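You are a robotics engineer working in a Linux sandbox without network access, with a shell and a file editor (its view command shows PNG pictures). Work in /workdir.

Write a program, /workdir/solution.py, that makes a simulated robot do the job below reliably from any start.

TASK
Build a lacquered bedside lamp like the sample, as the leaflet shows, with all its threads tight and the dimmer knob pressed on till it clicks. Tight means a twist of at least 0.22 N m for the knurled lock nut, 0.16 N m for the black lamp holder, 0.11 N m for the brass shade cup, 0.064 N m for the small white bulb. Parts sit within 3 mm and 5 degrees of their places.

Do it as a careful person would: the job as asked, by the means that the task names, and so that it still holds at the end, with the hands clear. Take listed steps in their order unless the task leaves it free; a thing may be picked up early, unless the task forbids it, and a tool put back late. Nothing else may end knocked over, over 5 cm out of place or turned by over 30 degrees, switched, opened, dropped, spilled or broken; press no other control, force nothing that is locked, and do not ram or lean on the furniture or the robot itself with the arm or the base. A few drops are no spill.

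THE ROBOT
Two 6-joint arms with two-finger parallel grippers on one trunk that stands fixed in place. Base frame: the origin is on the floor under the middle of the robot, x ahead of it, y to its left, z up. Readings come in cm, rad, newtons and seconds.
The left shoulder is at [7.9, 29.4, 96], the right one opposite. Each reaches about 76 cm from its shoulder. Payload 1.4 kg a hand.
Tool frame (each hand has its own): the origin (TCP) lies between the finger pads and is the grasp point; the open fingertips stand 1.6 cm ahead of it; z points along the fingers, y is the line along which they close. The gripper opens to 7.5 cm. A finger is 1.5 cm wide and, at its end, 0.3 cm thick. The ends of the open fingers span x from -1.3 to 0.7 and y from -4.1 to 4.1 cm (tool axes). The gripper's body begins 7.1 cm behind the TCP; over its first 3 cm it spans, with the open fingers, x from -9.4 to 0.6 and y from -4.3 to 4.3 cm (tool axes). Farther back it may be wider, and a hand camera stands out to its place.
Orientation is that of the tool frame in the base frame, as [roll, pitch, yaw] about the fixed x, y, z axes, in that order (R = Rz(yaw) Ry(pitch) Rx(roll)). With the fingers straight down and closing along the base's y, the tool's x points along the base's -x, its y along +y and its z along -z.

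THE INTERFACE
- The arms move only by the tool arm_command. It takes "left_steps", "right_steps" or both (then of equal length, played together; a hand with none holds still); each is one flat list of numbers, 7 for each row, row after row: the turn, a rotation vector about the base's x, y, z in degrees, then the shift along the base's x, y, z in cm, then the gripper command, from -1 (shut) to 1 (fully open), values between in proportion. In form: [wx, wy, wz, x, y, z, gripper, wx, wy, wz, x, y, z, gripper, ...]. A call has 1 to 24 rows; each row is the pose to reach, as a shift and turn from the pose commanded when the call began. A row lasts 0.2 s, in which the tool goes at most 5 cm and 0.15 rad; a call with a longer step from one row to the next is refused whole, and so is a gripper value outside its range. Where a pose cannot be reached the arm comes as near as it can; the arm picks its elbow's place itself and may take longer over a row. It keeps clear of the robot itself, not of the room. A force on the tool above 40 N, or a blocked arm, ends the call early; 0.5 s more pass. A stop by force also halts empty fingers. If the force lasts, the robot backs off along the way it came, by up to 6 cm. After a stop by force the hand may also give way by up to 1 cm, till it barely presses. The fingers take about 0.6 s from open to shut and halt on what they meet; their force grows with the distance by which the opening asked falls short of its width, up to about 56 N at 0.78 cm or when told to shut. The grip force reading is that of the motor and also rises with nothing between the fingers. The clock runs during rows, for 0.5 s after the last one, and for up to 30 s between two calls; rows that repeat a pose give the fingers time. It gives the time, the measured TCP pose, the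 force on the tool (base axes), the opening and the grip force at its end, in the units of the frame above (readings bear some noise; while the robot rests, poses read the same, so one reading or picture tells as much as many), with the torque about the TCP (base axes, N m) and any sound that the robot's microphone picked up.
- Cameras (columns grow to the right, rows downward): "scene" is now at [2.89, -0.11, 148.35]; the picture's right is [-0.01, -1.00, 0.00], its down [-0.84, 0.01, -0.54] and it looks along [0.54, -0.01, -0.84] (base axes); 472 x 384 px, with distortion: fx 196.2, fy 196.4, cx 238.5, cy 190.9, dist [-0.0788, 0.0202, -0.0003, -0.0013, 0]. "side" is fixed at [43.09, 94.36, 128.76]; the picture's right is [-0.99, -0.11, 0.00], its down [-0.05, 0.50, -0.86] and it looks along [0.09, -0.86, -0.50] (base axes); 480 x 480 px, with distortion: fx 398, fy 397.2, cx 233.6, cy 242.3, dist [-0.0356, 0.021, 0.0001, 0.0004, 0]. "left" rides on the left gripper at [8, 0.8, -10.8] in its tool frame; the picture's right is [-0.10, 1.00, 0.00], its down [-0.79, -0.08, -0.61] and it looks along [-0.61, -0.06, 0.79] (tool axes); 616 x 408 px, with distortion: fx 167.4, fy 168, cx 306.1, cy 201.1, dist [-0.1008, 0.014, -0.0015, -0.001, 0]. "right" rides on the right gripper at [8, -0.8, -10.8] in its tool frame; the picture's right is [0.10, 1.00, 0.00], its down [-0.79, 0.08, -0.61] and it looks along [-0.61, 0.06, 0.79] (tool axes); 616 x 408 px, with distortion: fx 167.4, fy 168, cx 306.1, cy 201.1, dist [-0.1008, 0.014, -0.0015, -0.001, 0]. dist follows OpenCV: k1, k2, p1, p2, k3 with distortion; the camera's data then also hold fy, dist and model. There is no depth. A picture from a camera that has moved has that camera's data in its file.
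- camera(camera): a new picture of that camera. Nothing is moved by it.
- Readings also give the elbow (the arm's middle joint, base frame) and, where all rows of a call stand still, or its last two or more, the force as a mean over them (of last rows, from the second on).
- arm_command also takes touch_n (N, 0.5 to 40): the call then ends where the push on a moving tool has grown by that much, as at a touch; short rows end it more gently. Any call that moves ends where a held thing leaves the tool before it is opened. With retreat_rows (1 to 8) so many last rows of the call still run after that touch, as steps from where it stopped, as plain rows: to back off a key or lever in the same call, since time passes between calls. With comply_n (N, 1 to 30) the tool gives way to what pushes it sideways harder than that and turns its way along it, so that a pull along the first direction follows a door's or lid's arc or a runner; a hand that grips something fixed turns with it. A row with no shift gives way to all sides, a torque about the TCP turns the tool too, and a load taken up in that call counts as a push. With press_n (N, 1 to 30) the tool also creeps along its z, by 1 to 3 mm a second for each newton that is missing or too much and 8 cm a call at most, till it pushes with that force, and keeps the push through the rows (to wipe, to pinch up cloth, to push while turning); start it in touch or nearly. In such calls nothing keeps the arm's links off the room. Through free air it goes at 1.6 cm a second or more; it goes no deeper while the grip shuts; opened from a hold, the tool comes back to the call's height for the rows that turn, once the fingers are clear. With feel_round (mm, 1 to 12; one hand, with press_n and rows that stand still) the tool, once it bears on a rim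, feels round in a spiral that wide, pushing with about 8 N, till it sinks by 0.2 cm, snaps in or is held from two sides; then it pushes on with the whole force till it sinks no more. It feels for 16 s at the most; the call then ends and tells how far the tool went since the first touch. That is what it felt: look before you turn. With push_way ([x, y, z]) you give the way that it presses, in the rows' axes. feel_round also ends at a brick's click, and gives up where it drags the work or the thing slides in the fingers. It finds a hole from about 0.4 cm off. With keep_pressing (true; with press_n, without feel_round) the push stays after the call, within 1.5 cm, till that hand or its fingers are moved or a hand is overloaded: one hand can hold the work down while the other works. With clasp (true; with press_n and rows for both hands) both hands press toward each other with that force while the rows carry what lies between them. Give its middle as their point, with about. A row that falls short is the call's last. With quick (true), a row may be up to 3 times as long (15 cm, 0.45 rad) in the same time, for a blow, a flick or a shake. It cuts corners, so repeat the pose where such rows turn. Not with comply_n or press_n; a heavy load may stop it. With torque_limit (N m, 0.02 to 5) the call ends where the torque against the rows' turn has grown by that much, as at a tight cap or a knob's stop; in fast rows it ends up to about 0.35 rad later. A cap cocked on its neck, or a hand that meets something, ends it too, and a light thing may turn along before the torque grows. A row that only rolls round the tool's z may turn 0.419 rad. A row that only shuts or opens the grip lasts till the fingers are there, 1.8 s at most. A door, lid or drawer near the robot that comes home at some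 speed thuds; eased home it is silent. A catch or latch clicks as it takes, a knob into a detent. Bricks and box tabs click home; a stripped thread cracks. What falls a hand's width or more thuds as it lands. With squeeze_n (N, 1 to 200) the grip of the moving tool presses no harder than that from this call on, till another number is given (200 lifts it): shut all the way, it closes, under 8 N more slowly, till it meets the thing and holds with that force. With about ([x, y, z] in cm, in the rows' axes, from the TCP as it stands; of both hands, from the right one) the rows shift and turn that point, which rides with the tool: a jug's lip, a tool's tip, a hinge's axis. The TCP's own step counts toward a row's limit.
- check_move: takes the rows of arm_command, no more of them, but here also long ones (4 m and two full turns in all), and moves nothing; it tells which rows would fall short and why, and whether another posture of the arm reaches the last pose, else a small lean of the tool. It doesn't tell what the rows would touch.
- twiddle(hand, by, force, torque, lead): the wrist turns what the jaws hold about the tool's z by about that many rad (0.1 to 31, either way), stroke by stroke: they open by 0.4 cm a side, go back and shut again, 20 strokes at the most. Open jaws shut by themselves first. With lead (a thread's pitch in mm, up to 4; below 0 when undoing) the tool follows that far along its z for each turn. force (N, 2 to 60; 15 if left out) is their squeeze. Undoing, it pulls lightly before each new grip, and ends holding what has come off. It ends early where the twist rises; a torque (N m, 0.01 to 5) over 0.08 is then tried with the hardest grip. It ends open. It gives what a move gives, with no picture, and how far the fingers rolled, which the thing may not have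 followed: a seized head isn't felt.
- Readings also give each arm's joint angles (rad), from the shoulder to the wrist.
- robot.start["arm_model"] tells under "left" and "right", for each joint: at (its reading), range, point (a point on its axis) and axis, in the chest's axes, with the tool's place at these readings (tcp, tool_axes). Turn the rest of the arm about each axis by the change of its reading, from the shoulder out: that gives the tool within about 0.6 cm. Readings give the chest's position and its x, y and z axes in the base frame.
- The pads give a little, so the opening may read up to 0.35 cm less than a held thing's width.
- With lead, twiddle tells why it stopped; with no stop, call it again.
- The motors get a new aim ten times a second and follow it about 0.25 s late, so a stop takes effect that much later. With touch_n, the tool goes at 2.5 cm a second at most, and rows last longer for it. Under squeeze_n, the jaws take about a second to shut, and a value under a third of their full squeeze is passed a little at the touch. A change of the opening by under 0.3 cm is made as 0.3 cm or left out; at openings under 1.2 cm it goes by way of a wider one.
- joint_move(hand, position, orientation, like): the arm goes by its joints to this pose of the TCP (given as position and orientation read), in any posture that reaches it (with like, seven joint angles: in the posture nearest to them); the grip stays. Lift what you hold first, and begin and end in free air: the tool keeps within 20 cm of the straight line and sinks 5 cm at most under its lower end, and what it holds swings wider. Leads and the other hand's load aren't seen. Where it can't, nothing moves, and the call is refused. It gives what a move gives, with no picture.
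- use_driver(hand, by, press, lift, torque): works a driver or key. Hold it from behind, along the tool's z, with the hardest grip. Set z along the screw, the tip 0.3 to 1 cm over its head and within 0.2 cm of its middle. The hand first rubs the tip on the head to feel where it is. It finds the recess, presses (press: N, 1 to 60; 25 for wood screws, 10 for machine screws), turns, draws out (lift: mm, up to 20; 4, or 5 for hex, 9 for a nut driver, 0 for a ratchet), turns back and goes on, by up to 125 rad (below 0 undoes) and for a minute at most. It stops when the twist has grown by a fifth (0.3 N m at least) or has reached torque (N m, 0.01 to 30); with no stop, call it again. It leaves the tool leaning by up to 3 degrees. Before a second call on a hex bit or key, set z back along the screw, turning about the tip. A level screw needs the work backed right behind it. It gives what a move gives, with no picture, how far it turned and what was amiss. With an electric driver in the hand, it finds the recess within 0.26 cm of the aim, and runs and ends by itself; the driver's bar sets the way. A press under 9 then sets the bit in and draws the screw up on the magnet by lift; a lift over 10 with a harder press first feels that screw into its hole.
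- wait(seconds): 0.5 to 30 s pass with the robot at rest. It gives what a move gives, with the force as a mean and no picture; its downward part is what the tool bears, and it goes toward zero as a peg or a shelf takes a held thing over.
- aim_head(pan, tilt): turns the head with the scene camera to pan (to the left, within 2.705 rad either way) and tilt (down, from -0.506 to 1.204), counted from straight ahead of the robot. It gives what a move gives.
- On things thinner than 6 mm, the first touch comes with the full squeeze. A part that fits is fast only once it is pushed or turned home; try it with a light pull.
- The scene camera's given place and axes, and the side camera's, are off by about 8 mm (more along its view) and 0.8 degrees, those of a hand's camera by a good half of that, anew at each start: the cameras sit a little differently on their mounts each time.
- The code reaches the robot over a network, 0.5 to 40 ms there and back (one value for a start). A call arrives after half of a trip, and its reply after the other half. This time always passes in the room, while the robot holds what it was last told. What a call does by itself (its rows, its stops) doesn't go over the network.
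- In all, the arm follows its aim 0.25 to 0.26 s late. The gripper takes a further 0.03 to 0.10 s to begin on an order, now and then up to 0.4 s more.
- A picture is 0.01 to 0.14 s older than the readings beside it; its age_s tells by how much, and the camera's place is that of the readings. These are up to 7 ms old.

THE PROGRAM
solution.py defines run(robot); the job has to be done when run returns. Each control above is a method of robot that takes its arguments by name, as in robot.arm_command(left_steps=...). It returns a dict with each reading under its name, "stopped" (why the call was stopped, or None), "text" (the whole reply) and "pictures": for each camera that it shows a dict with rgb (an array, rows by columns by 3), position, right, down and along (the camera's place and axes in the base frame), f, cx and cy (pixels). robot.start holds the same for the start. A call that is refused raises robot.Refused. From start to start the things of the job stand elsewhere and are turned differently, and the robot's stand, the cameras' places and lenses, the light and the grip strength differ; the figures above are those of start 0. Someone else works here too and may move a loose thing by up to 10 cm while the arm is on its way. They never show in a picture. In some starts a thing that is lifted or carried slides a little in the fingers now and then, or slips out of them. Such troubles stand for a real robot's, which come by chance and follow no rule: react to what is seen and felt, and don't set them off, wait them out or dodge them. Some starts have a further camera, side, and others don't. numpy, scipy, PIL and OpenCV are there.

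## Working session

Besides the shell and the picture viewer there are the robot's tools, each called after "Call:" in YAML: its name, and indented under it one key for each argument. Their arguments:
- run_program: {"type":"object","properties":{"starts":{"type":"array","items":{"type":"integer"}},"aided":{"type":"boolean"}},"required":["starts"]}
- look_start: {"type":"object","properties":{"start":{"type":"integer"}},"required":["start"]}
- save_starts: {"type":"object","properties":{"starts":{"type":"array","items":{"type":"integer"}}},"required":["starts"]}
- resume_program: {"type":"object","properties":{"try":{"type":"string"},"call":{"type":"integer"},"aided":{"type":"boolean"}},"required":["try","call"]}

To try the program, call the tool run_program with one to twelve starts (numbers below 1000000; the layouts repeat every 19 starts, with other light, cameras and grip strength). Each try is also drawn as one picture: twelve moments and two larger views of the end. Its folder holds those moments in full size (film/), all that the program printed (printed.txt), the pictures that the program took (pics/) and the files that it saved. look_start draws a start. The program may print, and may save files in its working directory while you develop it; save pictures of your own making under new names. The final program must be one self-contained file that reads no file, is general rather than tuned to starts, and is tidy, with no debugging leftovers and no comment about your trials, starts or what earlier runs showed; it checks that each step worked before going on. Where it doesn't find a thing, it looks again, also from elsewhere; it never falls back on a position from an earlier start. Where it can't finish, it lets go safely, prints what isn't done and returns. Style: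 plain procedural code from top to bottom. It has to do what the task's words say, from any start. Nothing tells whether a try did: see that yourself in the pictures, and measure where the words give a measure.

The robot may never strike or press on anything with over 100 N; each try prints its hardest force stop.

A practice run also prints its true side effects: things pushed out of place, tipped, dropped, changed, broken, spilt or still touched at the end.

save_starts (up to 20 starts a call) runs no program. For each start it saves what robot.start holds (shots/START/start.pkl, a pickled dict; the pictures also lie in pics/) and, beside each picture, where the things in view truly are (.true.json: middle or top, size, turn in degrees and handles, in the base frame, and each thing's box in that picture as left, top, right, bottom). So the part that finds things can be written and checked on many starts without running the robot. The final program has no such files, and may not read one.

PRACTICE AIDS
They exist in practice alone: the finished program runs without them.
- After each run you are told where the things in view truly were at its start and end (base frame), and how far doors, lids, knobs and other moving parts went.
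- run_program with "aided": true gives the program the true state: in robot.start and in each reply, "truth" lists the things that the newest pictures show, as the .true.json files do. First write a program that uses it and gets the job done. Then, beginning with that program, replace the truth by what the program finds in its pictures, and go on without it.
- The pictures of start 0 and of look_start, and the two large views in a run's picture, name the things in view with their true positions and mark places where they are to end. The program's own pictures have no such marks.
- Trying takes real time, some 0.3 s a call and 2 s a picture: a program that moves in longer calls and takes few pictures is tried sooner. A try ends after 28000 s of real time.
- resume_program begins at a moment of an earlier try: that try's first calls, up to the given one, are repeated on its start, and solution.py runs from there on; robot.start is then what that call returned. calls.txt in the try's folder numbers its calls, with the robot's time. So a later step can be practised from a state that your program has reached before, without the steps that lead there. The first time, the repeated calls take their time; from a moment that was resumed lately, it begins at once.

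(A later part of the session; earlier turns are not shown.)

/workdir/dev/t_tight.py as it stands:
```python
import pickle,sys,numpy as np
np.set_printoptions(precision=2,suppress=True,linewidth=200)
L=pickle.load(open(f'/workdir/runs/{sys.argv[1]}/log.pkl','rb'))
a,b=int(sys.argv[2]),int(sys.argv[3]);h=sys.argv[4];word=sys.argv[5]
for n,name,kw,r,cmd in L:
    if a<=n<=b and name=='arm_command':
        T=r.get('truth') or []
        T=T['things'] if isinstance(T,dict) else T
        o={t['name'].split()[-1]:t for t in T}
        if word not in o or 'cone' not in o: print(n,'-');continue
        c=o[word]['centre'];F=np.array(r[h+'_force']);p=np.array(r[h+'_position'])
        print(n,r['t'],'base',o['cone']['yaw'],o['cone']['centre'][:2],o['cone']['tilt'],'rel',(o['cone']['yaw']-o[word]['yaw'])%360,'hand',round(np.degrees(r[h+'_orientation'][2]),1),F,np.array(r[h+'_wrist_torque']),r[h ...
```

```bash
cd /workdir && n=$(grep "tight nut" runs/024_start18/full.txt | awk '{print $1}'); python3 dev/t_tight.py 024_start18 $((n-26)) $n left nut | cut -c1-170
```

```text
513 888.2 base 62.0 [49.9, 5.0] 0 rel 90.0 hand 149.9 [-6.6  1.7  1. ] [-0.04 -0.07  0.05] 4.91 [ 49.   7.  -8.   5. 157.  63.]
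514 889.6 base 62.0 [49.9, 5.0] 0 rel 90.0 hand 142.1 [-6.   1.1 -0.3] [-0.05 -0.08  0.08] 4.91 [ 45.  -1.  19. -33. 151.  68.]
515 890.9 base 62.0 [49.9, 5.0] 0 rel 90.0 hand 133.4 [-5.2  1.4  1.5] [ 0.01 -0.09  0.06] 4.91 [ 41. -13.  34. -47. 146.  81.]
516 892.2 base 62.0 [49.9, 5.0] 0 rel 90.0 hand 125.8 [-6.1  1.   0. ] [-0.01 -0.05  0.1 ] 4.91 [ 31. -26.  61. -91. 132. 100.]
517 895.6 base 62.0 [49.9, 5.0] 0 rel 90.0 hand -162.7 [-4.3  5.  -0.6] [-0.04  0.   -0.06] 4.91 [ -442.    29.   -36.    31. -1537.  -816.]
519 896.5 base 62.0 [49.9, 5.0] 0 rel 90.0 hand -162.5 [-0.4  1.  -0.2] [-0.02 -0.03  0.01] 4.91 [  7.  19. -24.  24.  14.  15.]
520 898.0 base 62.0 [49.9, 5.0] 0 rel 90.0 hand -162.1 [ 0.9 -0.9 -0.3] [0.03 0.04 0.03] 2.79 [-0.  2. -2.  5.  4. -1.]
521 899.4 base 62.0 [49.9, 5.0] 0 rel 97.0 hand -168.3 [ 2.7 -5.4  0.2] [-0.02  0.02  0.15] 2.79 [ 38.  37. -83. 121. 138. 100.]
522 900.7 base 62.0 [49.9, 5.0] 0 rel 100.0 hand -172.0 [ 3.  -4.8 -0.2] [-0.02 -0.02  0.14] 2.79 [12. -7. -8. 15. 40. 21.]
523 902.0 base 62.0 [49.9, 5.0] 0 rel 103.0 hand -174.7 [ 3.  -4.6 -0.5] [0.03 0.1  0.13] 2.79 [10. -9. -9. 18. 39. 19.]
524 903.4 base 62.0 [49.9, 5.0] 0 rel 106.0 hand -177.6 [ 5.3 -5.2 -1. ] [0.07 0.14 0.21] 2.79 [ 11. -11.  -8.  16.  40.  16.]
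525 904.7 base 62.0 [49.9, 5.0] 0 rel 109.0 hand 179.3 [ 5.1 -4.7 -0.4] [0.1  0.19 0.23] 2.79 [ 13. -12.  -3.   7.  41.  15.]
526 906.1 base 62.0 [49.9, 5.0] 0 rel 112.0 hand 176.1 [ 2.7 -3.2 -0.9] [0.02 0.02 0.32] 2.79 [ 14. -13.   2.  -0.  44.  14.]
527 907.4 base 62.0 [49.9, 5.0] 0 rel 115.0 hand 173.5 [ 3.2 -5.3  0.8] [0.18 0.18 0.37] 2.79 [ 15. -15.   3.   0.  44.  11.]
528 908.8 base 62.0 [49.9, 5.0] 0 rel 116.0 hand 172.3 [ 3.8 -3.6 -0.2] [-0.01  0.02  0.32] 2.79 [  2. -18.  12. -10.  -0.  -7.]
529 910.1 base 62.0 [49.9, 5.0] 0 rel 118.0 hand 169.9 [ 3.1 -4.5 -1.5] [ 0.02 -0.03  0.43] 2.79 [ 10. -16.   7.  -4.  34.   6.]
530 911.5 base 62.0 [49.9, 5.0] 0 rel 119.0 hand 169.1 [-1.4 -1.  -3. ] [-0.13 -0.12  0.26] 2.79 [ -5. -20.  14. -14. -20. -17.]
531 912.9 base 62.0 [49.9, 5.0] 0 rel 122.0 hand 166.6 [ 3.9 -3.2  0.7] [0.16 0.19 0.46] 2.79 [ 10. -18. -19.  23.  31.   4.]
532 914.2 base 62.0 [49.9, 5.0] 0 rel 122.0 hand 165.8 [ 3.9 -4.2 -0.4] [ 0.03 -0.01  0.31] 2.79 [ -6. -19.  12. -12. -22. -17.]
533 915.5 base 61.0 [49.9, 5.1] 0 rel 124.0 hand 162.9 [-1.4 -2.7 -2.7] [ 0.03 -0.14  0.45] 2.79 [ 12. -16.  13.  19.  33.   6.]
534 916.9 base 61.0 [49.9, 5.1] 0 rel 124.0 hand 162.1 [-0.1 -1.  -0.8] [ 0.   -0.05  0.25] 2.79 [ -6. -16. -17.  18. -22. -16.]
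535 918.2 base 60.0 [49.8, 5.2] 0 rel 125.0 hand 159.9 [-5.2  0.2  1.2] [ 0.07 -0.14  0.5 ] 2.79 [ 11. -20. -17.  16.  25.   2.]
536 919.6 base 60.0 [49.8, 5.2] 0 rel 126.0 hand 159.1 [-5.8  0.8  0.4] [-0.03  0.    0.29] 2.79 [ -8.  17. -21.  17. -31. -19.]
537 920.9 base 59.0 [49.8, 5.2] 0 rel 127.0 hand 156.9 [-6.1 -0.3  1. ] [0.11 0.06 0.51] 2.79 [  9.  17. -19.  15.  18.   1.]
538 922.3 base 59.0 [49.8, 5.2] 0 rel 128.0 hand 156.2 [-6.3  0.9  0.9] [ 0.06 -0.08  0.44] 2.79 [ -5.  19. -25.  21. -30. -21.]
```

```bash
cd /workdir && cat dev/m3.py; grep -h "tight\|checkpoint" runs/022_start*/full.txt | cut -c1-120 | head -12; ls runs
```

```text
def run(robot):
    robot = wrap(robot); DEV['save'] = True; DEV['level'] = 0; DEV['probe']=True; DEV['windows']=25
    set_up_arms(robot); reset_belief()
    try:
        survey(); checkpoint('survey')
        log('missing', [t['kind'] for t in THINGS if t['anchor'] is None])
        if on_lamp(0)[1]>-2: DEV['overload']=('cup','bulb')
        def shade():
            rim=pose_of(first('cup'))[2,3]+1.4; set_in(first('shade'),rim,rim-1.1,52)
        def crown():
            rim=pose_of(first('shade'))[2,3]+7.8; set_in(first('crown'),rim,rim-0.4,48)
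        for name,step in (('knob',lambda:fit_knob(first('knob'))),('holder',lambda:screw_on(first('holder'))),('cup',lambda:screw_on(first('cup'))),('bulb',lambda:screw_on(first('bulb'))),('shade',shade),('crown',crown)):
            DEV['sinks']=3 if name in('cup','bulb','shade') else 1
            try: step(); checkpoint(name)
            except Trouble as t:
                log('TROUBLE',name,t,level=0)
                if name!='knob': break
                for h in HANDS:
                    if first('knob')['on']==h: lose(first('knob')); set_jaws(h,7.5)
    except RuntimeError as e: print(e)
    finally:
        dump()
31 == checkpoint survey call 31 t 52.2 real 155
185    tight -28 [0.   0.   0.06 0.03 0.03 0.04 0.02 0.03 0.12 0.15 0.2  0.2  0.25 0.25] [([54.8, 5.4, 94.5], 81.0, 0)]
191 == checkpoint holder call 191 t 391.1 real 533
410    tight 7 [ 0.    0.   -0.01  0.12  0.17  0.17  0.17  0.2   0.21] [([54.8, 5.4, 94.7], 9.0, 0)]
439 == checkpoint cup call 439 t 748.5 real 967
641    tight -7 [ 0.    0.    0.02  0.06  0.05  0.11  0.08 -0.    0.12  0.13  0.44  0.45] [([54.7, 5.5, 97.6], -137.0, 0
650 == checkpoint bulb call 650 t 1076.5 real 1291
686 == checkpoint shade call 686 t 1125.3 real 1340
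714 == checkpoint crown call 714 t 1165.8 real 1377
31 == checkpoint survey call 31 t 52.7 real 149
219    tight 18 [0.   0.   0.12 0.13 0.22 0.25 0.26] [([48.5, -3.1, 94.5], -24.0, 0)]
31 == checkpoint survey call 31 t 51.4 real 153
002_start0
003_start0
004_start0
005_start0
006_start0
007_start1
008_start0
009_start1
009_start10
009_start11
009_start12
009_start2
009_start3
009_start4
009_start5
009_start6
009_start7
009_start8
009_start9
010_start0
011_start0
012_start0
013_start0
014_start0
015_start0
016_start0
017_start0
017_start2
017_start3
017_start5
017_start6
017_start7
018_start0
019_start0
020_start0
021_start0
022_start0
022_start10
022_start2
022_start3
022_start6
022_start7
023_start0
023_start11
023_start13
023_start2
023_start3
023_start5
023_start6
023_start8
024_start0
024_start13
024_start14
024_start15
024_start16
024_start17
024_start18
024_start5
025_start0
025_start1
025_start2
025_start3
```

```bash
cd /workdir && ls && wc -l src/*.py && cat src/10_motion.py
```

```text
dev
pics
runs
shots
solution.py
src
src_ctx5
src_ctx8
start0
v
  119 src/10_motion.py
  244 src/20_belief.py
  553 src/30_vision.py
  289 src/40_moves.py
  388 src/50_pick.py
  455 src/60_build.py
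 2048 total
import contextlib

import cv2
import numpy as np
from scipy.optimize import linear_sum_assignment
from scipy.spatial.transform import Rotation

# ---------------------------------------------------------------- geometry

UP = np.array([0.0, 0.0, 1.0])


def turn(vector):
    return cv2.Rodrigues(np.asarray(vector, float))[0]


def turn_of(matrix):
    return Rotation.from_matrix(matrix).as_rotvec()


def frame(position=(0, 0, 0), rotation=np.eye(3)):
    result = np.eye(4)
    result[:3, :3], result[:3, 3] = rotation, position
    return result


def turn_about(point, vector):
    rotation = turn(vector)
    return frame(point - rotation @ point, rotation)


def apply(pose, points):
    return np.asarray(points) @ pose[:3, :3].T + pose[:3, 3]


def raised(pose, height):
    return frame(height * UP) @ pose


def level_way(heading):
    return np.array([np.cos(np.radians(heading)), np.sin(np.radians(heading)), 0])


def heading_of(way):
    return np.degrees(np.arctan2(way[1], way[0]))


def wrapped(angle):
    return (angle + 180) % 360 - 180


def hand_pose(position, tilt, heading):
    """Tool frame with level jaws whose fingers lean from straight down toward the heading."""
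    rotation = Rotation.from_euler("ZY", [heading, -tilt], degrees=True).as_matrix()
    return frame(position, rotation @ np.diag([-1.0, 1.0, -1.0]))


# ---------------------------------------------------------------- arm model

HANDS = ("left", "right")
JOINTS = [0, 1, 3, 4, 5, 6]
FRICTION = np.array([0.006, 0.017, 0.016, 0.020, 0.012, 0.012])
GEAR_PLAY = 0.002
ARM = {}
STATE = {}
BELIEF = {}


def chain(hand, q, stand=np.eye(4)):
    """Tool frame, joint axes and points on them for the joint angles q."""
    arm = ARM[hand]
    pose = stand @ arm["chest"]
    axes, points = np.zeros((6, 3)), np.zeros((6, 3))
    for k in range(6):
        axes[k], points[k] = pose[:3, :3] @ arm["axis"][k], apply(pose, arm["point"][k])
        pose = pose @ turn_about(arm["point"][k], arm["axis"][k] * (q[k] - arm["at"][k]))
    return pose @ arm["tool"], axes, points


def solve(hand, goal, q, stand=np.eye(4), offset=0.0, margin=0.0):
    """Joint angles near q that put the tool at the goal frame, or None."""
    low, high = ARM[hand]["range"].T
    for _ in range(25):
        tool, axes, points = chain(hand, q + offset, stand)
        error = np.r_[goal[:3, 3] - tool[:3, 3], 20 * turn_of(goal[:3, :3] @ tool[:3, :3].T)]
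        if np.linalg.norm(error) < 0.002:
            return q
        jacobian = np.c_[np.cross(axes, tool[:3, 3] - points), 20 * axes].T
        step = np.linalg.solve(jacobian.T @ jacobian + 0.2 * np.eye(6), jacobian.T @ error)
        q = np.clip(q + step / max(1, np.abs(step).max() / 0.5), low + margin, high - margin)
    return None


def read(reply):
    """Takes over the readings of a reply."""
    STATE["reply"] = reply
    STATE["heard"] += str(reply.get("heard") or "")
    for hand, arm in ARM.items():
        rotation = Rotation.from_euler("xyz", reply[hand + "_orientation"]).as_matrix()
        coarse = np.array(reply[hand + "_joint angles"])[JOINTS]
        fine = solve(hand, frame(reply[hand + "_position"], rotation), coarse)
        motor = coarse if fine is None else fine
        arm["way"] = np.clip(arm["way"] + (motor - arm["motor"]) / GEAR_PLAY, -1, 1)
        arm["motor"], arm["width"] = motor, reply[hand + "_width"]


def set_up_arms(robot):
    STATE.update(robot=robot, heard="", busy="left", retries=0, chance=np.random.default_rng(0))
    start = robot.start
    for hand in HANDS:
        model = start["arm_model"][hand]
        at, axis = np.array(model["at"])[JOINTS], np.array(model["axis"])[JOINTS]
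        ARM[hand] = dict(
            at=at, axis=axis / np.linalg.norm(axis, axis=1, keepdims=True),
            point=np.array(model["point"])[JOINTS], range=np.array(model["range"])[JOINTS],
            chest=frame(start["chest position"], np.array(start["chest axes"]).T),
            tool=frame(model["tcp"], Rotation.from_matrix(np.array(model["tool_axes"]).T).as_matrix()),
            motor=at, command=at, way=np.zeros(6), grip=1.0, friction=np.array([FRICTION, FRICTION]))
    read(start)
```

```bash
cd /workdir && cat src/20_belief.py
```

```text
# ---------------------------------------------------------------- what is known of the robot and the things

def value(name):
    return BELIEF["mean"][BELIEF["names"] == name]


def drop_unknown(name):
    keep = BELIEF["names"] != name
    BELIEF.update(names=BELIEF["names"][keep], mean=BELIEF["mean"][keep], cov=BELIEF["cov"][np.ix_(keep, keep)])


def add_unknown(name, sigma, mean=0.0):
    """Adds six numbers that the pictures are to tell, or starts them afresh."""
    drop_unknown(name)
    cov = np.pad(BELIEF["cov"], (0, 6))
    cov[-6:, -6:] = np.diag((np.asarray(sigma, float) + 1e-4) ** 2)
    BELIEF.update(names=np.r_[BELIEF["names"], [name] * 6], mean=np.r_[BELIEF["mean"], np.zeros(6) + mean], cov=cov)


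def loosen(name, sigma):
    """Allows for a change of about sigma in an unknown since it was last seen."""
    chosen = BELIEF["names"] == name
    BELIEF["cov"][chosen, chosen] += np.square(sigma)


def reset_belief():
    STATE.update(postures=0, calibrated=False, clutter=[])
    THINGS.clear()
    BELIEF.update(names=np.array([], str), mean=np.zeros(0), cov=np.zeros((0, 0)))
    add_unknown("scene mount", [0.8, 0.8, 1.2, 0.015, 0.015, 0.015])
    for hand in HANDS:
        ARM[hand]["wobble"] = None
        add_unknown(hand + " offset", [0.02, 0.02, 0.02, 0.04, 0.04, 0.04])
        add_unknown(hand + " play", [0.001] * 6, [-0.002, -0.0005, 0, -0.001, -0.0015, -0.001])
        add_unknown(hand + " sag", [0, 0.001, 0.001, 0.004, 0.004, 0.004], [0, 0.001, 0.001, 0.004, 0.005, 0.005])
        add_unknown(hand + " stand", [0.8, 0.8, 1.0, 0.012, 0.012, 0.005])
        add_unknown(hand + " mount", [0.5, 0.5, 0.5, 0.01, 0.01, 0.01])


def nudged(pose, name):
    """The pose, shifted and turned about its own origin by the unknown of that name."""
    six = value(name)
    return frame(pose[:3, 3] + six[:3], turn(six[3:]) @ pose[:3, :3])


def twists(name, point, axes=np.eye(3)):
    """How space moves for a small change of each unknown, if the named one shifts and turns it at the point."""
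    result = np.zeros((6, len(BELIEF["mean"])))
    result[:, BELIEF["names"] == name] = np.block([[axes, np.cross(point, axes.T).T], [0 * axes, axes]])
    return result


def stand_of(hand):
    shoulder = frame(apply(ARM[hand]["chest"], ARM[hand]["point"][0]))
    return nudged(shoulder, hand + " stand") @ np.linalg.inv(shoulder)


def error_terms(hand, q, way):
    """The weights with which the unknowns of an arm add to its joint readings."""
    tool, axes, points = chain(hand, q)
    load = np.zeros(6)
    for mass, place, joints in ((1.4, points[1:3].mean(0), 2), (1.0, points[2:4].mean(0), 3),
                                (0.9, points[4], 4), (0.8, apply(tool, [0, 0, -9]), 6)):
        load[:joints] -= 0.098 * mass * (np.cross(place - points, UP) * axes).sum(1)[:joints]
    return {hand + " offset": np.ones(6), hand + " play": way, hand + " sag": load}


def joint_error(terms):
    return sum(value(name) * weight for name, weight in terms.items())


def posture(hand):
    """All that tells where an arm is now. Each new posture has a small error of its own, its wobble."""
    arm = ARM[hand]
    if arm["wobble"] is None or np.abs(arm["motor"] - arm["wobble at"]).max() > 0.1:
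        STATE["postures"] += 1
        arm["wobble"], arm["wobble at"] = f"wobble {STATE['postures']}", arm["motor"]
        add_unknown(arm["wobble"], [0.001, 0.0007, 0.0007, 0.0012, 0.0015, 0.0012])
    terms = {**error_terms(hand, arm["motor"], arm["way"]), arm["wobble"]: np.ones(6)}
    return dict(motor=arm["motor"], width=arm["width"], terms=terms)


def forget_wobbles():
    for name in set(BELIEF["names"]) - {arm["wobble"] for arm in ARM.values()}:
        if name.startswith("wobble"):
            drop_unknown(name)


def true_tool(hand, state):
    """The true tool frame in that posture, and how the unknowns move it."""
    tool, axes, points = chain(hand, state["motor"] + joint_error(state["terms"]), stand_of(hand))
    motion = twists(hand + " stand", points[0])
    for name, weight in state["terms"].items():
        motion[:, BELIEF["names"] == name] = np.c_[np.cross(points, axes), axes].T * weight
    return tool, motion


def tool_now(hand):
    return true_tool(hand, posture(hand))[0]


def reach(hand, goal, seed, margin=0.04):
    """The motor angles near the seed that truly put the tool at the goal frame, or None."""
    for _ in range(2):
        if seed is not None:
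            seed = solve(hand, goal, seed, stand_of(hand), joint_error(error_terms(hand, seed, 0)), margin)
    return seed


# ---------------------------------------------------------------- the parts

TABLE = 74.0
# Colour and outline of each kind of thing: convex pieces, each as (radius, height) pairs about the thing's axis.
KINDS = {
    "cone": ("red", [[(2.93, 0), (2.88, 0.7), (2.33, 1.24), (1.39, 1.79)]]),
    "disc": ("yellow", [[(2.39, 0), (2.41, 0.8)]]),
    "spacer": ("yellow", [[(1.29, 0), (1.28, 0.72)]]),
    "vase": ("black", [[(1.64, 0), (2.76, 0.67), (2.76, 1.77), (1.36, 3.16)]]),
    "neck": ("green", [[(1.85, 0), (1.86, 0.72), (1.57, 1.07), (0.99, 1.37)]]),
    "nut": ("yellow", [[(1.5, 0), (1.5, 0.8)]]),
    "holder": ("black", [[(1.55, 0), (1.6, 1.15)], [(1.2, 1.15), (1.16, 3.3)]]),
    "cup": ("yellow", [[(2.84, 0), (2.82, 1.32)]]),
    "bulb": ("white", [[(0.7, 1.5), (1.2, 2.5), (1.33, 3.4), (1.3, 4.4), (1.0, 5.2), (0.5, 5.6)], [(0.58, 0), (0.58, 1.5)]]),
    "shade": ("yellow", [[(2.51, 0), (2.56, 7.7)]]),
    "knob": ("yellow", [[(1.03, 0), (0.98, 1.1)]]),
    "pin": ("grey", [[(0.3, 0), (0.3, 0.65)]]),
    "crown": ("black", [[(2.78, 0.7), (2.85, 1.38), (2.35, 1.73), (1.42, 2.08)], [(2.2, 0), (2.2, 0.7)]]),
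    "base": ("red", [[(6.68, 0), (6.76, 1.67), (6.09, 2.28), (4.5, 2.51)], [(0.5, 2.6), (0.5, 19.5)]]),
    "sample": ("red", [[(6.68, 0), (6.76, 1.67), (6.09, 2.28), (4.5, 2.51)], [(2.9, 2.6), (2.9, 31.0)]]),
}
KINDS.update({colour + " bead": (colour, [[(1.29, 0), (1.82, 0.21), (2.06, 0.82), (2.04, 1.17), (1.81, 1.45), (1.01, 1.77)]])
              for colour in ("red", "green", "blue")})
EITHER_WAY_UP = ("disc", "spacer", "red bead", "green bead", "blue bead", "nut", "cup", "shade", "knob")
# The parts in the order of building. Their levels, like all heights on the lamp, are counted from the foot of its base.
PARTS = [("cone", 2.5), ("disc", 4.3), ("green bead", 5.2), ("spacer", 7.0), ("vase", 7.8), ("spacer", 11.0), ("red bead", 11.8),
         ("disc", 13.6), ("blue bead", 14.5), ("neck", 16.3), ("nut", 17.7), ("holder", 18.75), ("cup", 20.0), ("bulb", 20.8),
         ("shade", 20.4), ("crown", 27.5), ("knob", 2.6)]
ROD_TOP, HOLDER_TOP = 19.5, 22.2
THINGS = []
CIRCLE = np.array([[np.cos(a), np.sin(a), 0] for a in np.linspace(0, 2 * np.pi, 48, endpoint=False)])
# One finger with the jaws shut, and the gripper's body, wrist and camera, as corners in the tool frame.
FINGER = np.array([[0.7, 0, 1.6], [0.7, 0.3, 1.6], [-0.5, 0, 1.6], [-0.5, 0.3, 1.6],
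                   [0.7, 0, -5], [0.7, 2.4, -5], [-5.5, 0, -4], [-5.5, 2.4, -4]])
BODY = [np.array([[x, y, z] for x, z in profile for y in (-half_width, half_width)]) for half_width, profile in (
    (4.6, [(0.8, -5), (-7, -5), (-9.4, -6.8), (-9.4, -10.1), (0.8, -10.1)]),
    (3.2, [(-1.2, -10), (-7.6, -10), (-7.6, -19), (-1.2, -19)]),
    (2.3, [(8.8, -10.4), (10.0, -12.1), (8.2, -13.5), (7.0, -11.6)]))]


def clouds(kind):
    return [np.vstack([CIRCLE * radius + UP * height for radius, height in piece]) for piece in KINDS[kind][1]]


def fingers(width):
    return [(FINGER + [0, width / 2, 0]) * [1, side, 1] for side in (1, -1)]


def lying_bulb(middle, heading):
    """The frame of the bulb as it lies on the table with the middle of its glass there and its cap toward the heading."""
    return frame([*middle[:2], TABLE + 1.3], turn(heading * UP) @ turn([0, -np.pi / 2, 0])) @ frame([0, 0, -3.6])


def upside_down(kind, pose):
    return pose @ frame(height_of(kind) * UP, turn([0, np.pi, 0]))


def put(thing, pose, sigma, on="table"):
    """Starts the estimate of a thing's pose afresh: on the table, on the lamp's base or in a hand, in the frame of that."""
    thing.update(anchor=pose, on=on)
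    add_unknown(thing["name"], sigma)


def lose(thing):
    thing.update(anchor=None, on="table")
    drop_unknown(thing["name"])


def pose_of(thing):
    return nudged(thing["anchor"], thing["name"])


def first(kind):
    return next((thing for thing in THINGS if thing["kind"] == kind), None)


def placed_things():
    return [thing for thing in THINGS if (first("base") if thing["on"] == "base" else thing)["anchor"] is not None]


def held_thing(hand):
    return next((thing for thing in THINGS if thing["on"] == hand), None)


def radius_of(kind):
    return max(radius for piece in KINDS[kind][1] for radius, _ in piece)


def height_of(kind):
    return max(height for piece in KINDS[kind][1] for _, height in piece)


def points_of(thing, pose):
    return apply(pose, np.vstack(clouds(thing["kind"])))


def carrier_of(thing, tools=None):
    """The frame of what a thing is on, now or with the tools as given, and how the unknowns move it."""
    if thing["on"] in HANDS:
        return tools[thing["on"]] if tools else true_tool(thing["on"], posture(thing["on"]))
    return room_pose(first("base")) if thing["on"] == "base" else (np.eye(4), 0)


def room_pose(thing, tools=None):
    """A thing's frame in the room, and how the unknowns move it."""
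    carrier, motion = carrier_of(thing, tools)
    pose = carrier @ pose_of(thing)
    return pose, motion + twists(thing["name"], pose[:3, 3], carrier[:3, :3])


def on_lamp(height, offset=0):
    """A point at a height over the foot of the lamp's base, on its axis or offset from that."""
    return apply(room_pose(first("base"))[0], height * UP + offset)


def off_axis(pose):
    return np.linalg.norm((pose[:3, 3] - on_lamp(0))[:2])


def obstacles(leave_out=()):
    """Everything that stands on the table, as upright cylinders: x, y, radius, and the heights of top and bottom."""
    result = list(STATE["clutter"])
    for thing in placed_things():
        if thing["on"] not in HANDS and thing["name"] not in leave_out:
            for cloud in clouds(thing["kind"]):
                points = apply(room_pose(thing)[0], cloud)
                middle = points[:, :2].mean(0)
                result.append([*middle, np.linalg.norm(points[:, :2] - middle, axis=1).max(), points[:, 2].max(), TABLE])
    return np.array(result).reshape(-1, 5)


def room_around(point, cylinders):
    return (np.linalg.norm(point[:2] - cylinders[:, :2], axis=1) - cylinders[:, 2]).min(initial=99)
```

```bash
cd /workdir && sed -n 1,300p src/30_vision.py
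```

```text
# ---------------------------------------------------------------- pictures

GRID = np.stack(np.meshgrid(np.arange(15, 85, 0.25), np.arange(-65, 70, 0.25), [TABLE], indexing="ij"), -1)[:, :, 0]
HUES = {"red": (335, 378), "yellow": (18, 70), "green": (95, 185), "blue": (195, 270)}


def camera_frame(data):
    return frame(data["position"], Rotation.from_matrix(np.array([data["right"], data["down"], data["along"]]).T).as_matrix())


def place_camera(picture):
    """Sets the picture's camera frame and tool frames from the present belief."""
    name = picture["camera"]
    picture["tools"] = {hand: true_tool(hand, picture[hand]) for hand in HANDS}
    carrier, motion = picture["tools"].get(name, (np.eye(4), 0))
    picture["pose"] = carrier @ nudged(picture["mount"], name + " mount")
    picture["motion"] = motion + twists(name + " mount", picture["pose"][:3, 3], carrier[:3, :3])


def project(picture, points):
    """Pixel places of points; far outside the picture for those beside or behind the camera."""
    local = (points - picture["pose"][:3, 3]) @ picture["pose"][:3, :3]
    ahead = local[..., 2] > 0.25 * np.linalg.norm(local, axis=-1)
    x, y = (np.where(ahead, local[..., k] / np.maximum(local[..., 2], 1e-6), 4.0) for k in (0, 1))
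    k1, k2, p1, p2, k3 = picture["dist"]
    r2 = x * x + y * y
    gain = 1 + r2 * (k1 + r2 * (k2 + r2 * k3))
    return np.stack([picture["f"] * (x * gain + 2 * p1 * x * y + p2 * (r2 + 2 * x * x)) + picture["cx"],
                     picture["fy"] * (y * gain + 2 * p2 * x * y + p1 * (r2 + 2 * y * y)) + picture["cy"]], -1)


def sample(image, pixels):
    pixels = np.atleast_3d(pixels.T).T.astype(np.float32) if pixels.ndim == 2 else pixels.astype(np.float32)
    return cv2.remap(image, pixels[..., 0], pixels[..., 1], cv2.INTER_LINEAR)


def free_view(picture):
    """Mask of the pixels that the robot itself does not cover."""
    mask = np.zeros(picture["rgb"].shape[:2], np.uint8)
    mask[3:-3, 3:-3] = 1
    for hand in HANDS:
        state, own = picture[hand], hand == picture["camera"]
        tool = picture["tools"][hand][0]
        pieces = [apply(tool, piece) for piece in fingers(state["width"]) + BODY[:2 if own else 3]]
        if not own:
            pieces += links(chain(hand, state["motor"])[2])
        for k, piece in enumerate(pieces):
            pixels = project(picture, piece)
            pixels = pixels[np.abs(pixels).max(1) < 1500]
            if len(pixels):
                hull = cv2.convexHull(pixels.round().astype(np.int32))
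                cv2.fillConvexPoly(mask, hull, 0)
                cv2.polylines(mask, [hull], True, 0, 2 + own if k < 4 and STATE["calibrated"] else 17)
    return mask


def links(points):
    """The upper arm, the forearm and the wrist as convex pieces."""
    joint = 3.6 * np.array([[x, y, z] for x in (-1, 1) for y in (-1, 1) for z in (-1, 1)])
    return [np.vstack([points[k] + joint, points[k + 1] + joint]) for k in range(1, 5)]


def develop(data, camera):
    """Makes a picture ready for use, with its colours as shares of the table's colour."""
    picture = dict(data, camera=camera, mount=camera_frame(data), **{hand: posture(hand) for hand in HANDS})
    if camera in HANDS:
        picture["mount"] = np.linalg.inv(chain(camera, ARM[camera]["motor"])[0]) @ picture["mount"]
    place_camera(picture)
    picture["free"] = free_view(picture)
    colours = picture["rgb"].astype(np.float32)
    pixels = project(picture, GRID[70:200:4, 90:450:4].reshape(-1, 3))
    bare = (sample(picture["free"], pixels)[0] > 0) & ~covered(pixels, [line for _, line in known_outlines(picture)], 3.0)
    seen = sample(colours, pixels)[0][bare]
    if len(seen) > 100:
        ARM.get(camera, STATE)["white"] = np.median(seen[seen.min(1) >= np.percentile(seen.min(1), 30)], axis=0) + 1
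    picture["colours"] = colours / ARM.get(camera, STATE)["white"]
    return picture


def colour_masks(colours):
    """Which of the colours, given as shares of the table's, are those of the parts and of the bare table."""
    hue, strength, light = cv2.split(cv2.cvtColor(colours, cv2.COLOR_RGB2HSV))
    coloured = (strength > 0.3) & (strength * light > 0.07)
    masks = {name: coloured & ((hue - low) % 360 < high - low) for name, (low, high) in HUES.items()}
    masks["black"] = (light < 0.45) & (strength * light < 0.12)
    masks["table"] = (light > 0.6) & (strength < 0.16)
    return masks


def seen_from_above(picture, points, lines):
    """The pixel places of points, and which of them the picture shows steeply enough, past the robot and those outlines."""
    free = picture["free"].copy()
    for _, pixels, _ in lines:
        cv2.fillConvexPoly(free, pixels.round().astype(np.int32), 0)
    pixels, sight = project(picture, points), picture["pose"][:3, 3] - points
    return pixels, (sample(free, pixels) > 0) & (sight[..., 2] > 0.42 * np.linalg.norm(sight, axis=-1))


def top_view(pictures, height):
    """The table as seen from above at that height over it: the pictures' median, past the robot and the known things."""
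    grid, layers = GRID + height * UP, []
    for picture in pictures:
        pixels, valid = seen_from_above(picture, grid, [line for _, line in known_outlines(picture)])
        colours = sample(picture["colours"], pixels)
        bare = cv2.erode((colour_masks(colours)["table"] & valid).astype(np.float32), np.ones((5, 5)))[..., None]
        colours *= (cv2.blur(bare, (41, 41))[..., None] + 0.001) / (cv2.blur(colours * bare, (41, 41)) + 0.001)
        layers.append(np.where(valid[..., None], colours, np.inf))
    layers = np.sort(layers, axis=0)
    count = np.isfinite(layers).sum(0, keepdims=True)
    median = sum(np.take_along_axis(layers, np.maximum(count - k, 0) // 2, 0)[0] for k in (0, 1)) / 2
    return np.where(count[0] > 0, median, 1).astype(np.float32), count[0, ..., 0] > 0


def find_spots(pictures, height=0.9):
    """Patches of one colour that stand free on the table: their colour, middle and radius."""
    colours, valid = top_view(pictures, height)
    masks = colour_masks(colours)
    masks["white"] = masks["table"] & (cv2.GaussianBlur(colours.min(2), (0, 0), 1.0) > 1.06)
    masks["any"] = ~masks["table"]
    spots = []
    for colour in ("red", "yellow", "green", "blue", "black", "white", "any"):
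        mask = cv2.morphologyEx(masks[colour].astype(np.uint8), cv2.MORPH_CLOSE, np.ones((3, 3)))
        for contour in cv2.findContours(mask, cv2.RETR_LIST, cv2.CHAIN_APPROX_SIMPLE)[0]:
            hull = cv2.convexHull(contour)
            moments = cv2.moments(hull)
            radius = 0.25 * np.sqrt(moments["m00"] / np.pi)
            if not 0.6 < radius < 9 or cv2.arcLength(hull, True) * 0.25 > 9.5 * radius or cv2.contourArea(contour, True) > 0:
                continue
            middle = np.array([moments["m10"], moments["m01"]]) / moments["m00"]
            rays = hull[:, 0] - middle
            ring = middle + rays * (1 + 4 / np.linalg.norm(rays, axis=1, keepdims=True))
            if sample(masks["table"].astype(np.uint8), ring).mean() > 0.5:
                spots.append(dict(colour=colour, radius=radius, whole=sample(valid.astype(np.uint8), ring).mean() > 0.85,
                                  point=GRID[0, 0] + [0.25 * middle[1], 0.25 * middle[0], height]))
    return spots


# ---------------------------------------------------------------- fitting the belief to the pictures

def improve(prior, jacobian, residual):
    """One Gauss-Newton step of the belief, from a prior given as mean and inverse covariance."""
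    mean, information = prior
    BELIEF["cov"] = np.linalg.inv(information + jacobian.T @ jacobian)
    BELIEF["mean"] = BELIEF["mean"] + BELIEF["cov"] @ (information @ (mean - BELIEF["mean"]) - jacobian.T @ residual)


def align(pictures):
    """Brings the hand cameras' pictures into rough agreement with the first picture by their patches of colour."""
    prior = BELIEF["mean"].copy(), np.linalg.inv(BELIEF["cov"])
    spots = [[spot for spot in find_spots([picture]) if spot["whole"] and spot["colour"] not in ("white", "any")]
             for picture in pictures]
    sights = [np.array([np.linalg.solve(picture["pose"], np.r_[spot["point"], 1])[:3] for spot in found]).reshape(-1, 3)
              for picture, found in zip(pictures, spots)]
    for scale in (4, 3, 2, 1.5, 1, 0.7, 0.5, 0.5):
        seen = []
        for picture, sight in zip(pictures, sights):
            place_camera(picture)
            rays = sight @ picture["pose"][:3, :3].T
            rays /= rays[:, 2:]
            points = picture["pose"][:3, 3] + rays * (TABLE + 0.9 - picture["pose"][2, 3])
            shifts = picture["motion"][:3] - np.cross(points[:, None], picture["motion"][3:].T).transpose(0, 2, 1)
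            seen.append((points[:, :2], (shifts - rays[..., None] * shifts[:, 2:])[:, :2]))
        rows, residuals = [], []
        for found, (points, shifts) in zip(spots[1:], seen[1:]):
            for spot, point, shift in zip(found, points, shifts):
                alike = np.array([other["colour"] == spot["colour"] and 0.6 < spot["radius"] / other["radius"] < 1.7
                                  for other in spots[0]])
                gaps = np.linalg.norm(point - seen[0][0], axis=1) + 100 * ~alike
                k = gaps.argmin()
                weight = 2 / (1 + (gaps[k] / scale) ** 2)
                rows.append(weight * (shift - seen[0][1][k]))
                residuals.append(weight * (point - seen[0][0][k]))
        improve(prior, np.vstack(rows), np.concatenate(residuals))
    for picture in pictures:
        place_camera(picture)


def outline(picture, cloud):
    """Points along the outline of a convex piece, with their pixel places and outward normals; None if out of view."""
    pixels = project(picture, cloud)
    if np.abs(pixels).max() > 1500:
        return None
    corners = cv2.convexHull(pixels.astype(np.float32), returnPoints=False)[:, 0]
    corners = np.r_[corners, corners[0]]
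    sides = np.diff(pixels[corners], axis=0)
    run = np.r_[0, np.cumsum(np.linalg.norm(sides, axis=1))]
    stops = (np.arange(36) + 0.5) / 36 * run[-1]
    side = np.searchsorted(run, stops) - 1
    share = ((stops - run[side]) / np.diff(run)[side])[:, None]
    points = cloud[corners[side]] * (1 - share) + cloud[corners[side + 1]] * share
    normals = sides[side][:, ::-1] * [1, -1] / np.diff(run)[side, None]
    return points, project(picture, points), normals


def find_edges(picture, pixels, normals, reach):
    """How far along each normal the nearest strong edge lies, and its contrast."""
    steps = np.arange(-reach - 1.5, reach + 1.51, 0.25)
    places = (pixels[:, None] + normals[:, None] * steps[:, None]).astype(np.float32)
    colours = cv2.remap(picture["colours"], places[..., 0], places[..., 1], cv2.INTER_CUBIC)
    contrast, outside, steps = np.linalg.norm(colours[:, 6:] - colours[:, :-6], axis=2), colours[:, 6:], steps[3:-3]
    greyness = np.clip(1.6 - 2.5 * np.ptp(outside, axis=2) / (outside.max(2) + 0.05), 0.15, 1)
    best = (contrast * greyness * np.exp(-0.5 * (steps / reach) ** 2))[:, 3:-3].argmax(1) + 3
    row = np.arange(len(pixels))
    for _ in range(3):
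        best = np.clip(best - 1 + contrast[row[:, None], best[:, None] + [-1, 0, 1]].argmax(1), 2, len(steps) - 3)
    before, peak, after = (contrast[row, best + k] for k in (-2, 0, 2))
    return steps[best] + np.clip(0.25 * (before - after) / np.minimum(before - 2 * peak + after, -1e-6), -0.5, 0.5), peak


def covered(pixels, lines, margin):
    """Which pixel places lie inside any of the outlines, or within the margin of one."""
    inside = np.zeros(len(pixels), bool)
    for _, places, normals in lines:
        inside |= (pixels @ normals.T - (places * normals).sum(1)).max(1) < margin
    return inside


def measure(picture, line, usable, reach):
    """Compares an outline with the picture: the gaps in pixels, their contrast, and how a twist of the thing moves them."""
    points, pixels, normals = (part[usable] for part in line)
    gaps, contrast = find_edges(picture, pixels, normals, reach)
    slopes = ((project(picture, points[:, None] + 0.01 * np.eye(3)) - pixels[:, None]) * normals[:, None]).sum(2) / 0.01
    return -gaps, contrast, np.c_[slopes, np.cross(points, slopes)]


def outlines(picture, kind, pose):
    return [outline(picture, apply(pose, cloud)) for cloud in clouds(kind)]


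def compare(picture, kind, lines, others, reach):
    """Measures what can be seen of a thing's outline past the robot and the other things."""
    results = []
    for line in lines if kind in ("holder", "bulb") else lines[:1]:
        if line is not None:
            usable = sample(picture["free"], line[1])[0] > 0
            usable &= ~covered(line[1], others, 2.0) & ~covered(line[1], [o for o in lines if o and o is not line], 1.0)
            if usable.sum() > 5:
                results.append(measure(picture, line, usable, reach))
    return [np.concatenate(part) for part in zip(*results)]


def trust(gaps, contrast, reach):
    return np.clip(contrast / 0.2 - 0.2, 0, 1) / (1 + (gaps / (0.3 * reach)) ** 2)


def adjust(pictures, reaches=(3, 2, 1.5), prior=None):
    """Fits the belief to the outlines of the things in the pictures."""
    prior = prior or (BELIEF["mean"].copy(), np.linalg.inv(BELIEF["cov"]))
    things = placed_things()
    for reach in reaches:
        rows, residuals = [np.zeros((0, len(prior[0])))], [np.zeros(0)]
        for picture in pictures:
            place_camera(picture)
            poses = [room_pose(thing, picture["tools"]) for thing in things]
            lines = [outlines(picture, thing["kind"], pose) for thing, (pose, _) in zip(things, poses)]
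            picture["match"] = {}
            for thing, (_, motion), own in zip(things, poses, lines):
                others = [line for group in lines if group is not own for line in group if line]
                result = compare(picture, thing["kind"], own, others, reach)
                if not result or (thing["kind"], thing["on"]) == ("bulb", "table"):
                    continue
                gaps, contrast, slopes = result
                weights = trust(gaps, contrast, reach)
                picture["match"][thing["name"]] = weights.mean(), len(gaps)
                picture.setdefault("gaps", {})[thing["name"]] = gaps, contrast  #D
                if weights.mean() > 0.3 * (reach < 2.5):
                    block = np.c_[slopes @ (motion - picture["motion"]), gaps]
                    block -= 0.6 * weights @ block / (weights.sum() + 1)
                    block *= np.sqrt(weights)[:, None] / (0.3 if thing["kind"] == "base" else 0.7)
                    rows.append(block[:, :-1])
                    residuals.append(block[:, -1])
        improve(prior, np.vstack(rows), np.concatenate(residuals))
    for picture in pictures:
        place_camera(picture)


def colour_share(pictures, colour, points):
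    """The share of these points that show the colour, wherever the pictures show them. Glare counts half."""
    shares = []
    for picture in pictures:
        pixels = project(picture, points)
        colours = sample(picture["colours"], pixels)
        masks = colour_masks(colours)
        share = np.maximum(masks.get(colour, masks["table"]), 0.5 * (colours.min(2) > 1))
        shares += list(share[sample(picture["free"], pixels) > 0])
    return np.mean(shares) if shares else 0.0


def shows_colour(pictures, kind, pose):
    cloud = clouds(kind)[0]
    return colour_share(pictures, KINDS[kind][0], apply(pose, cloud.mean(0) + 0.75 * (cloud - cloud.mean(0))[::5]))


def known_outlines(picture, leave_out=None):
    """The colour and outline of each piece of the known things."""
    return [(KINDS[thing["kind"]][0], line) for thing in placed_things() if thing is not leave_out
            for line in outlines(picture, thing["kind"], room_pose(thing, picture["tools"])[0]) if line]
```

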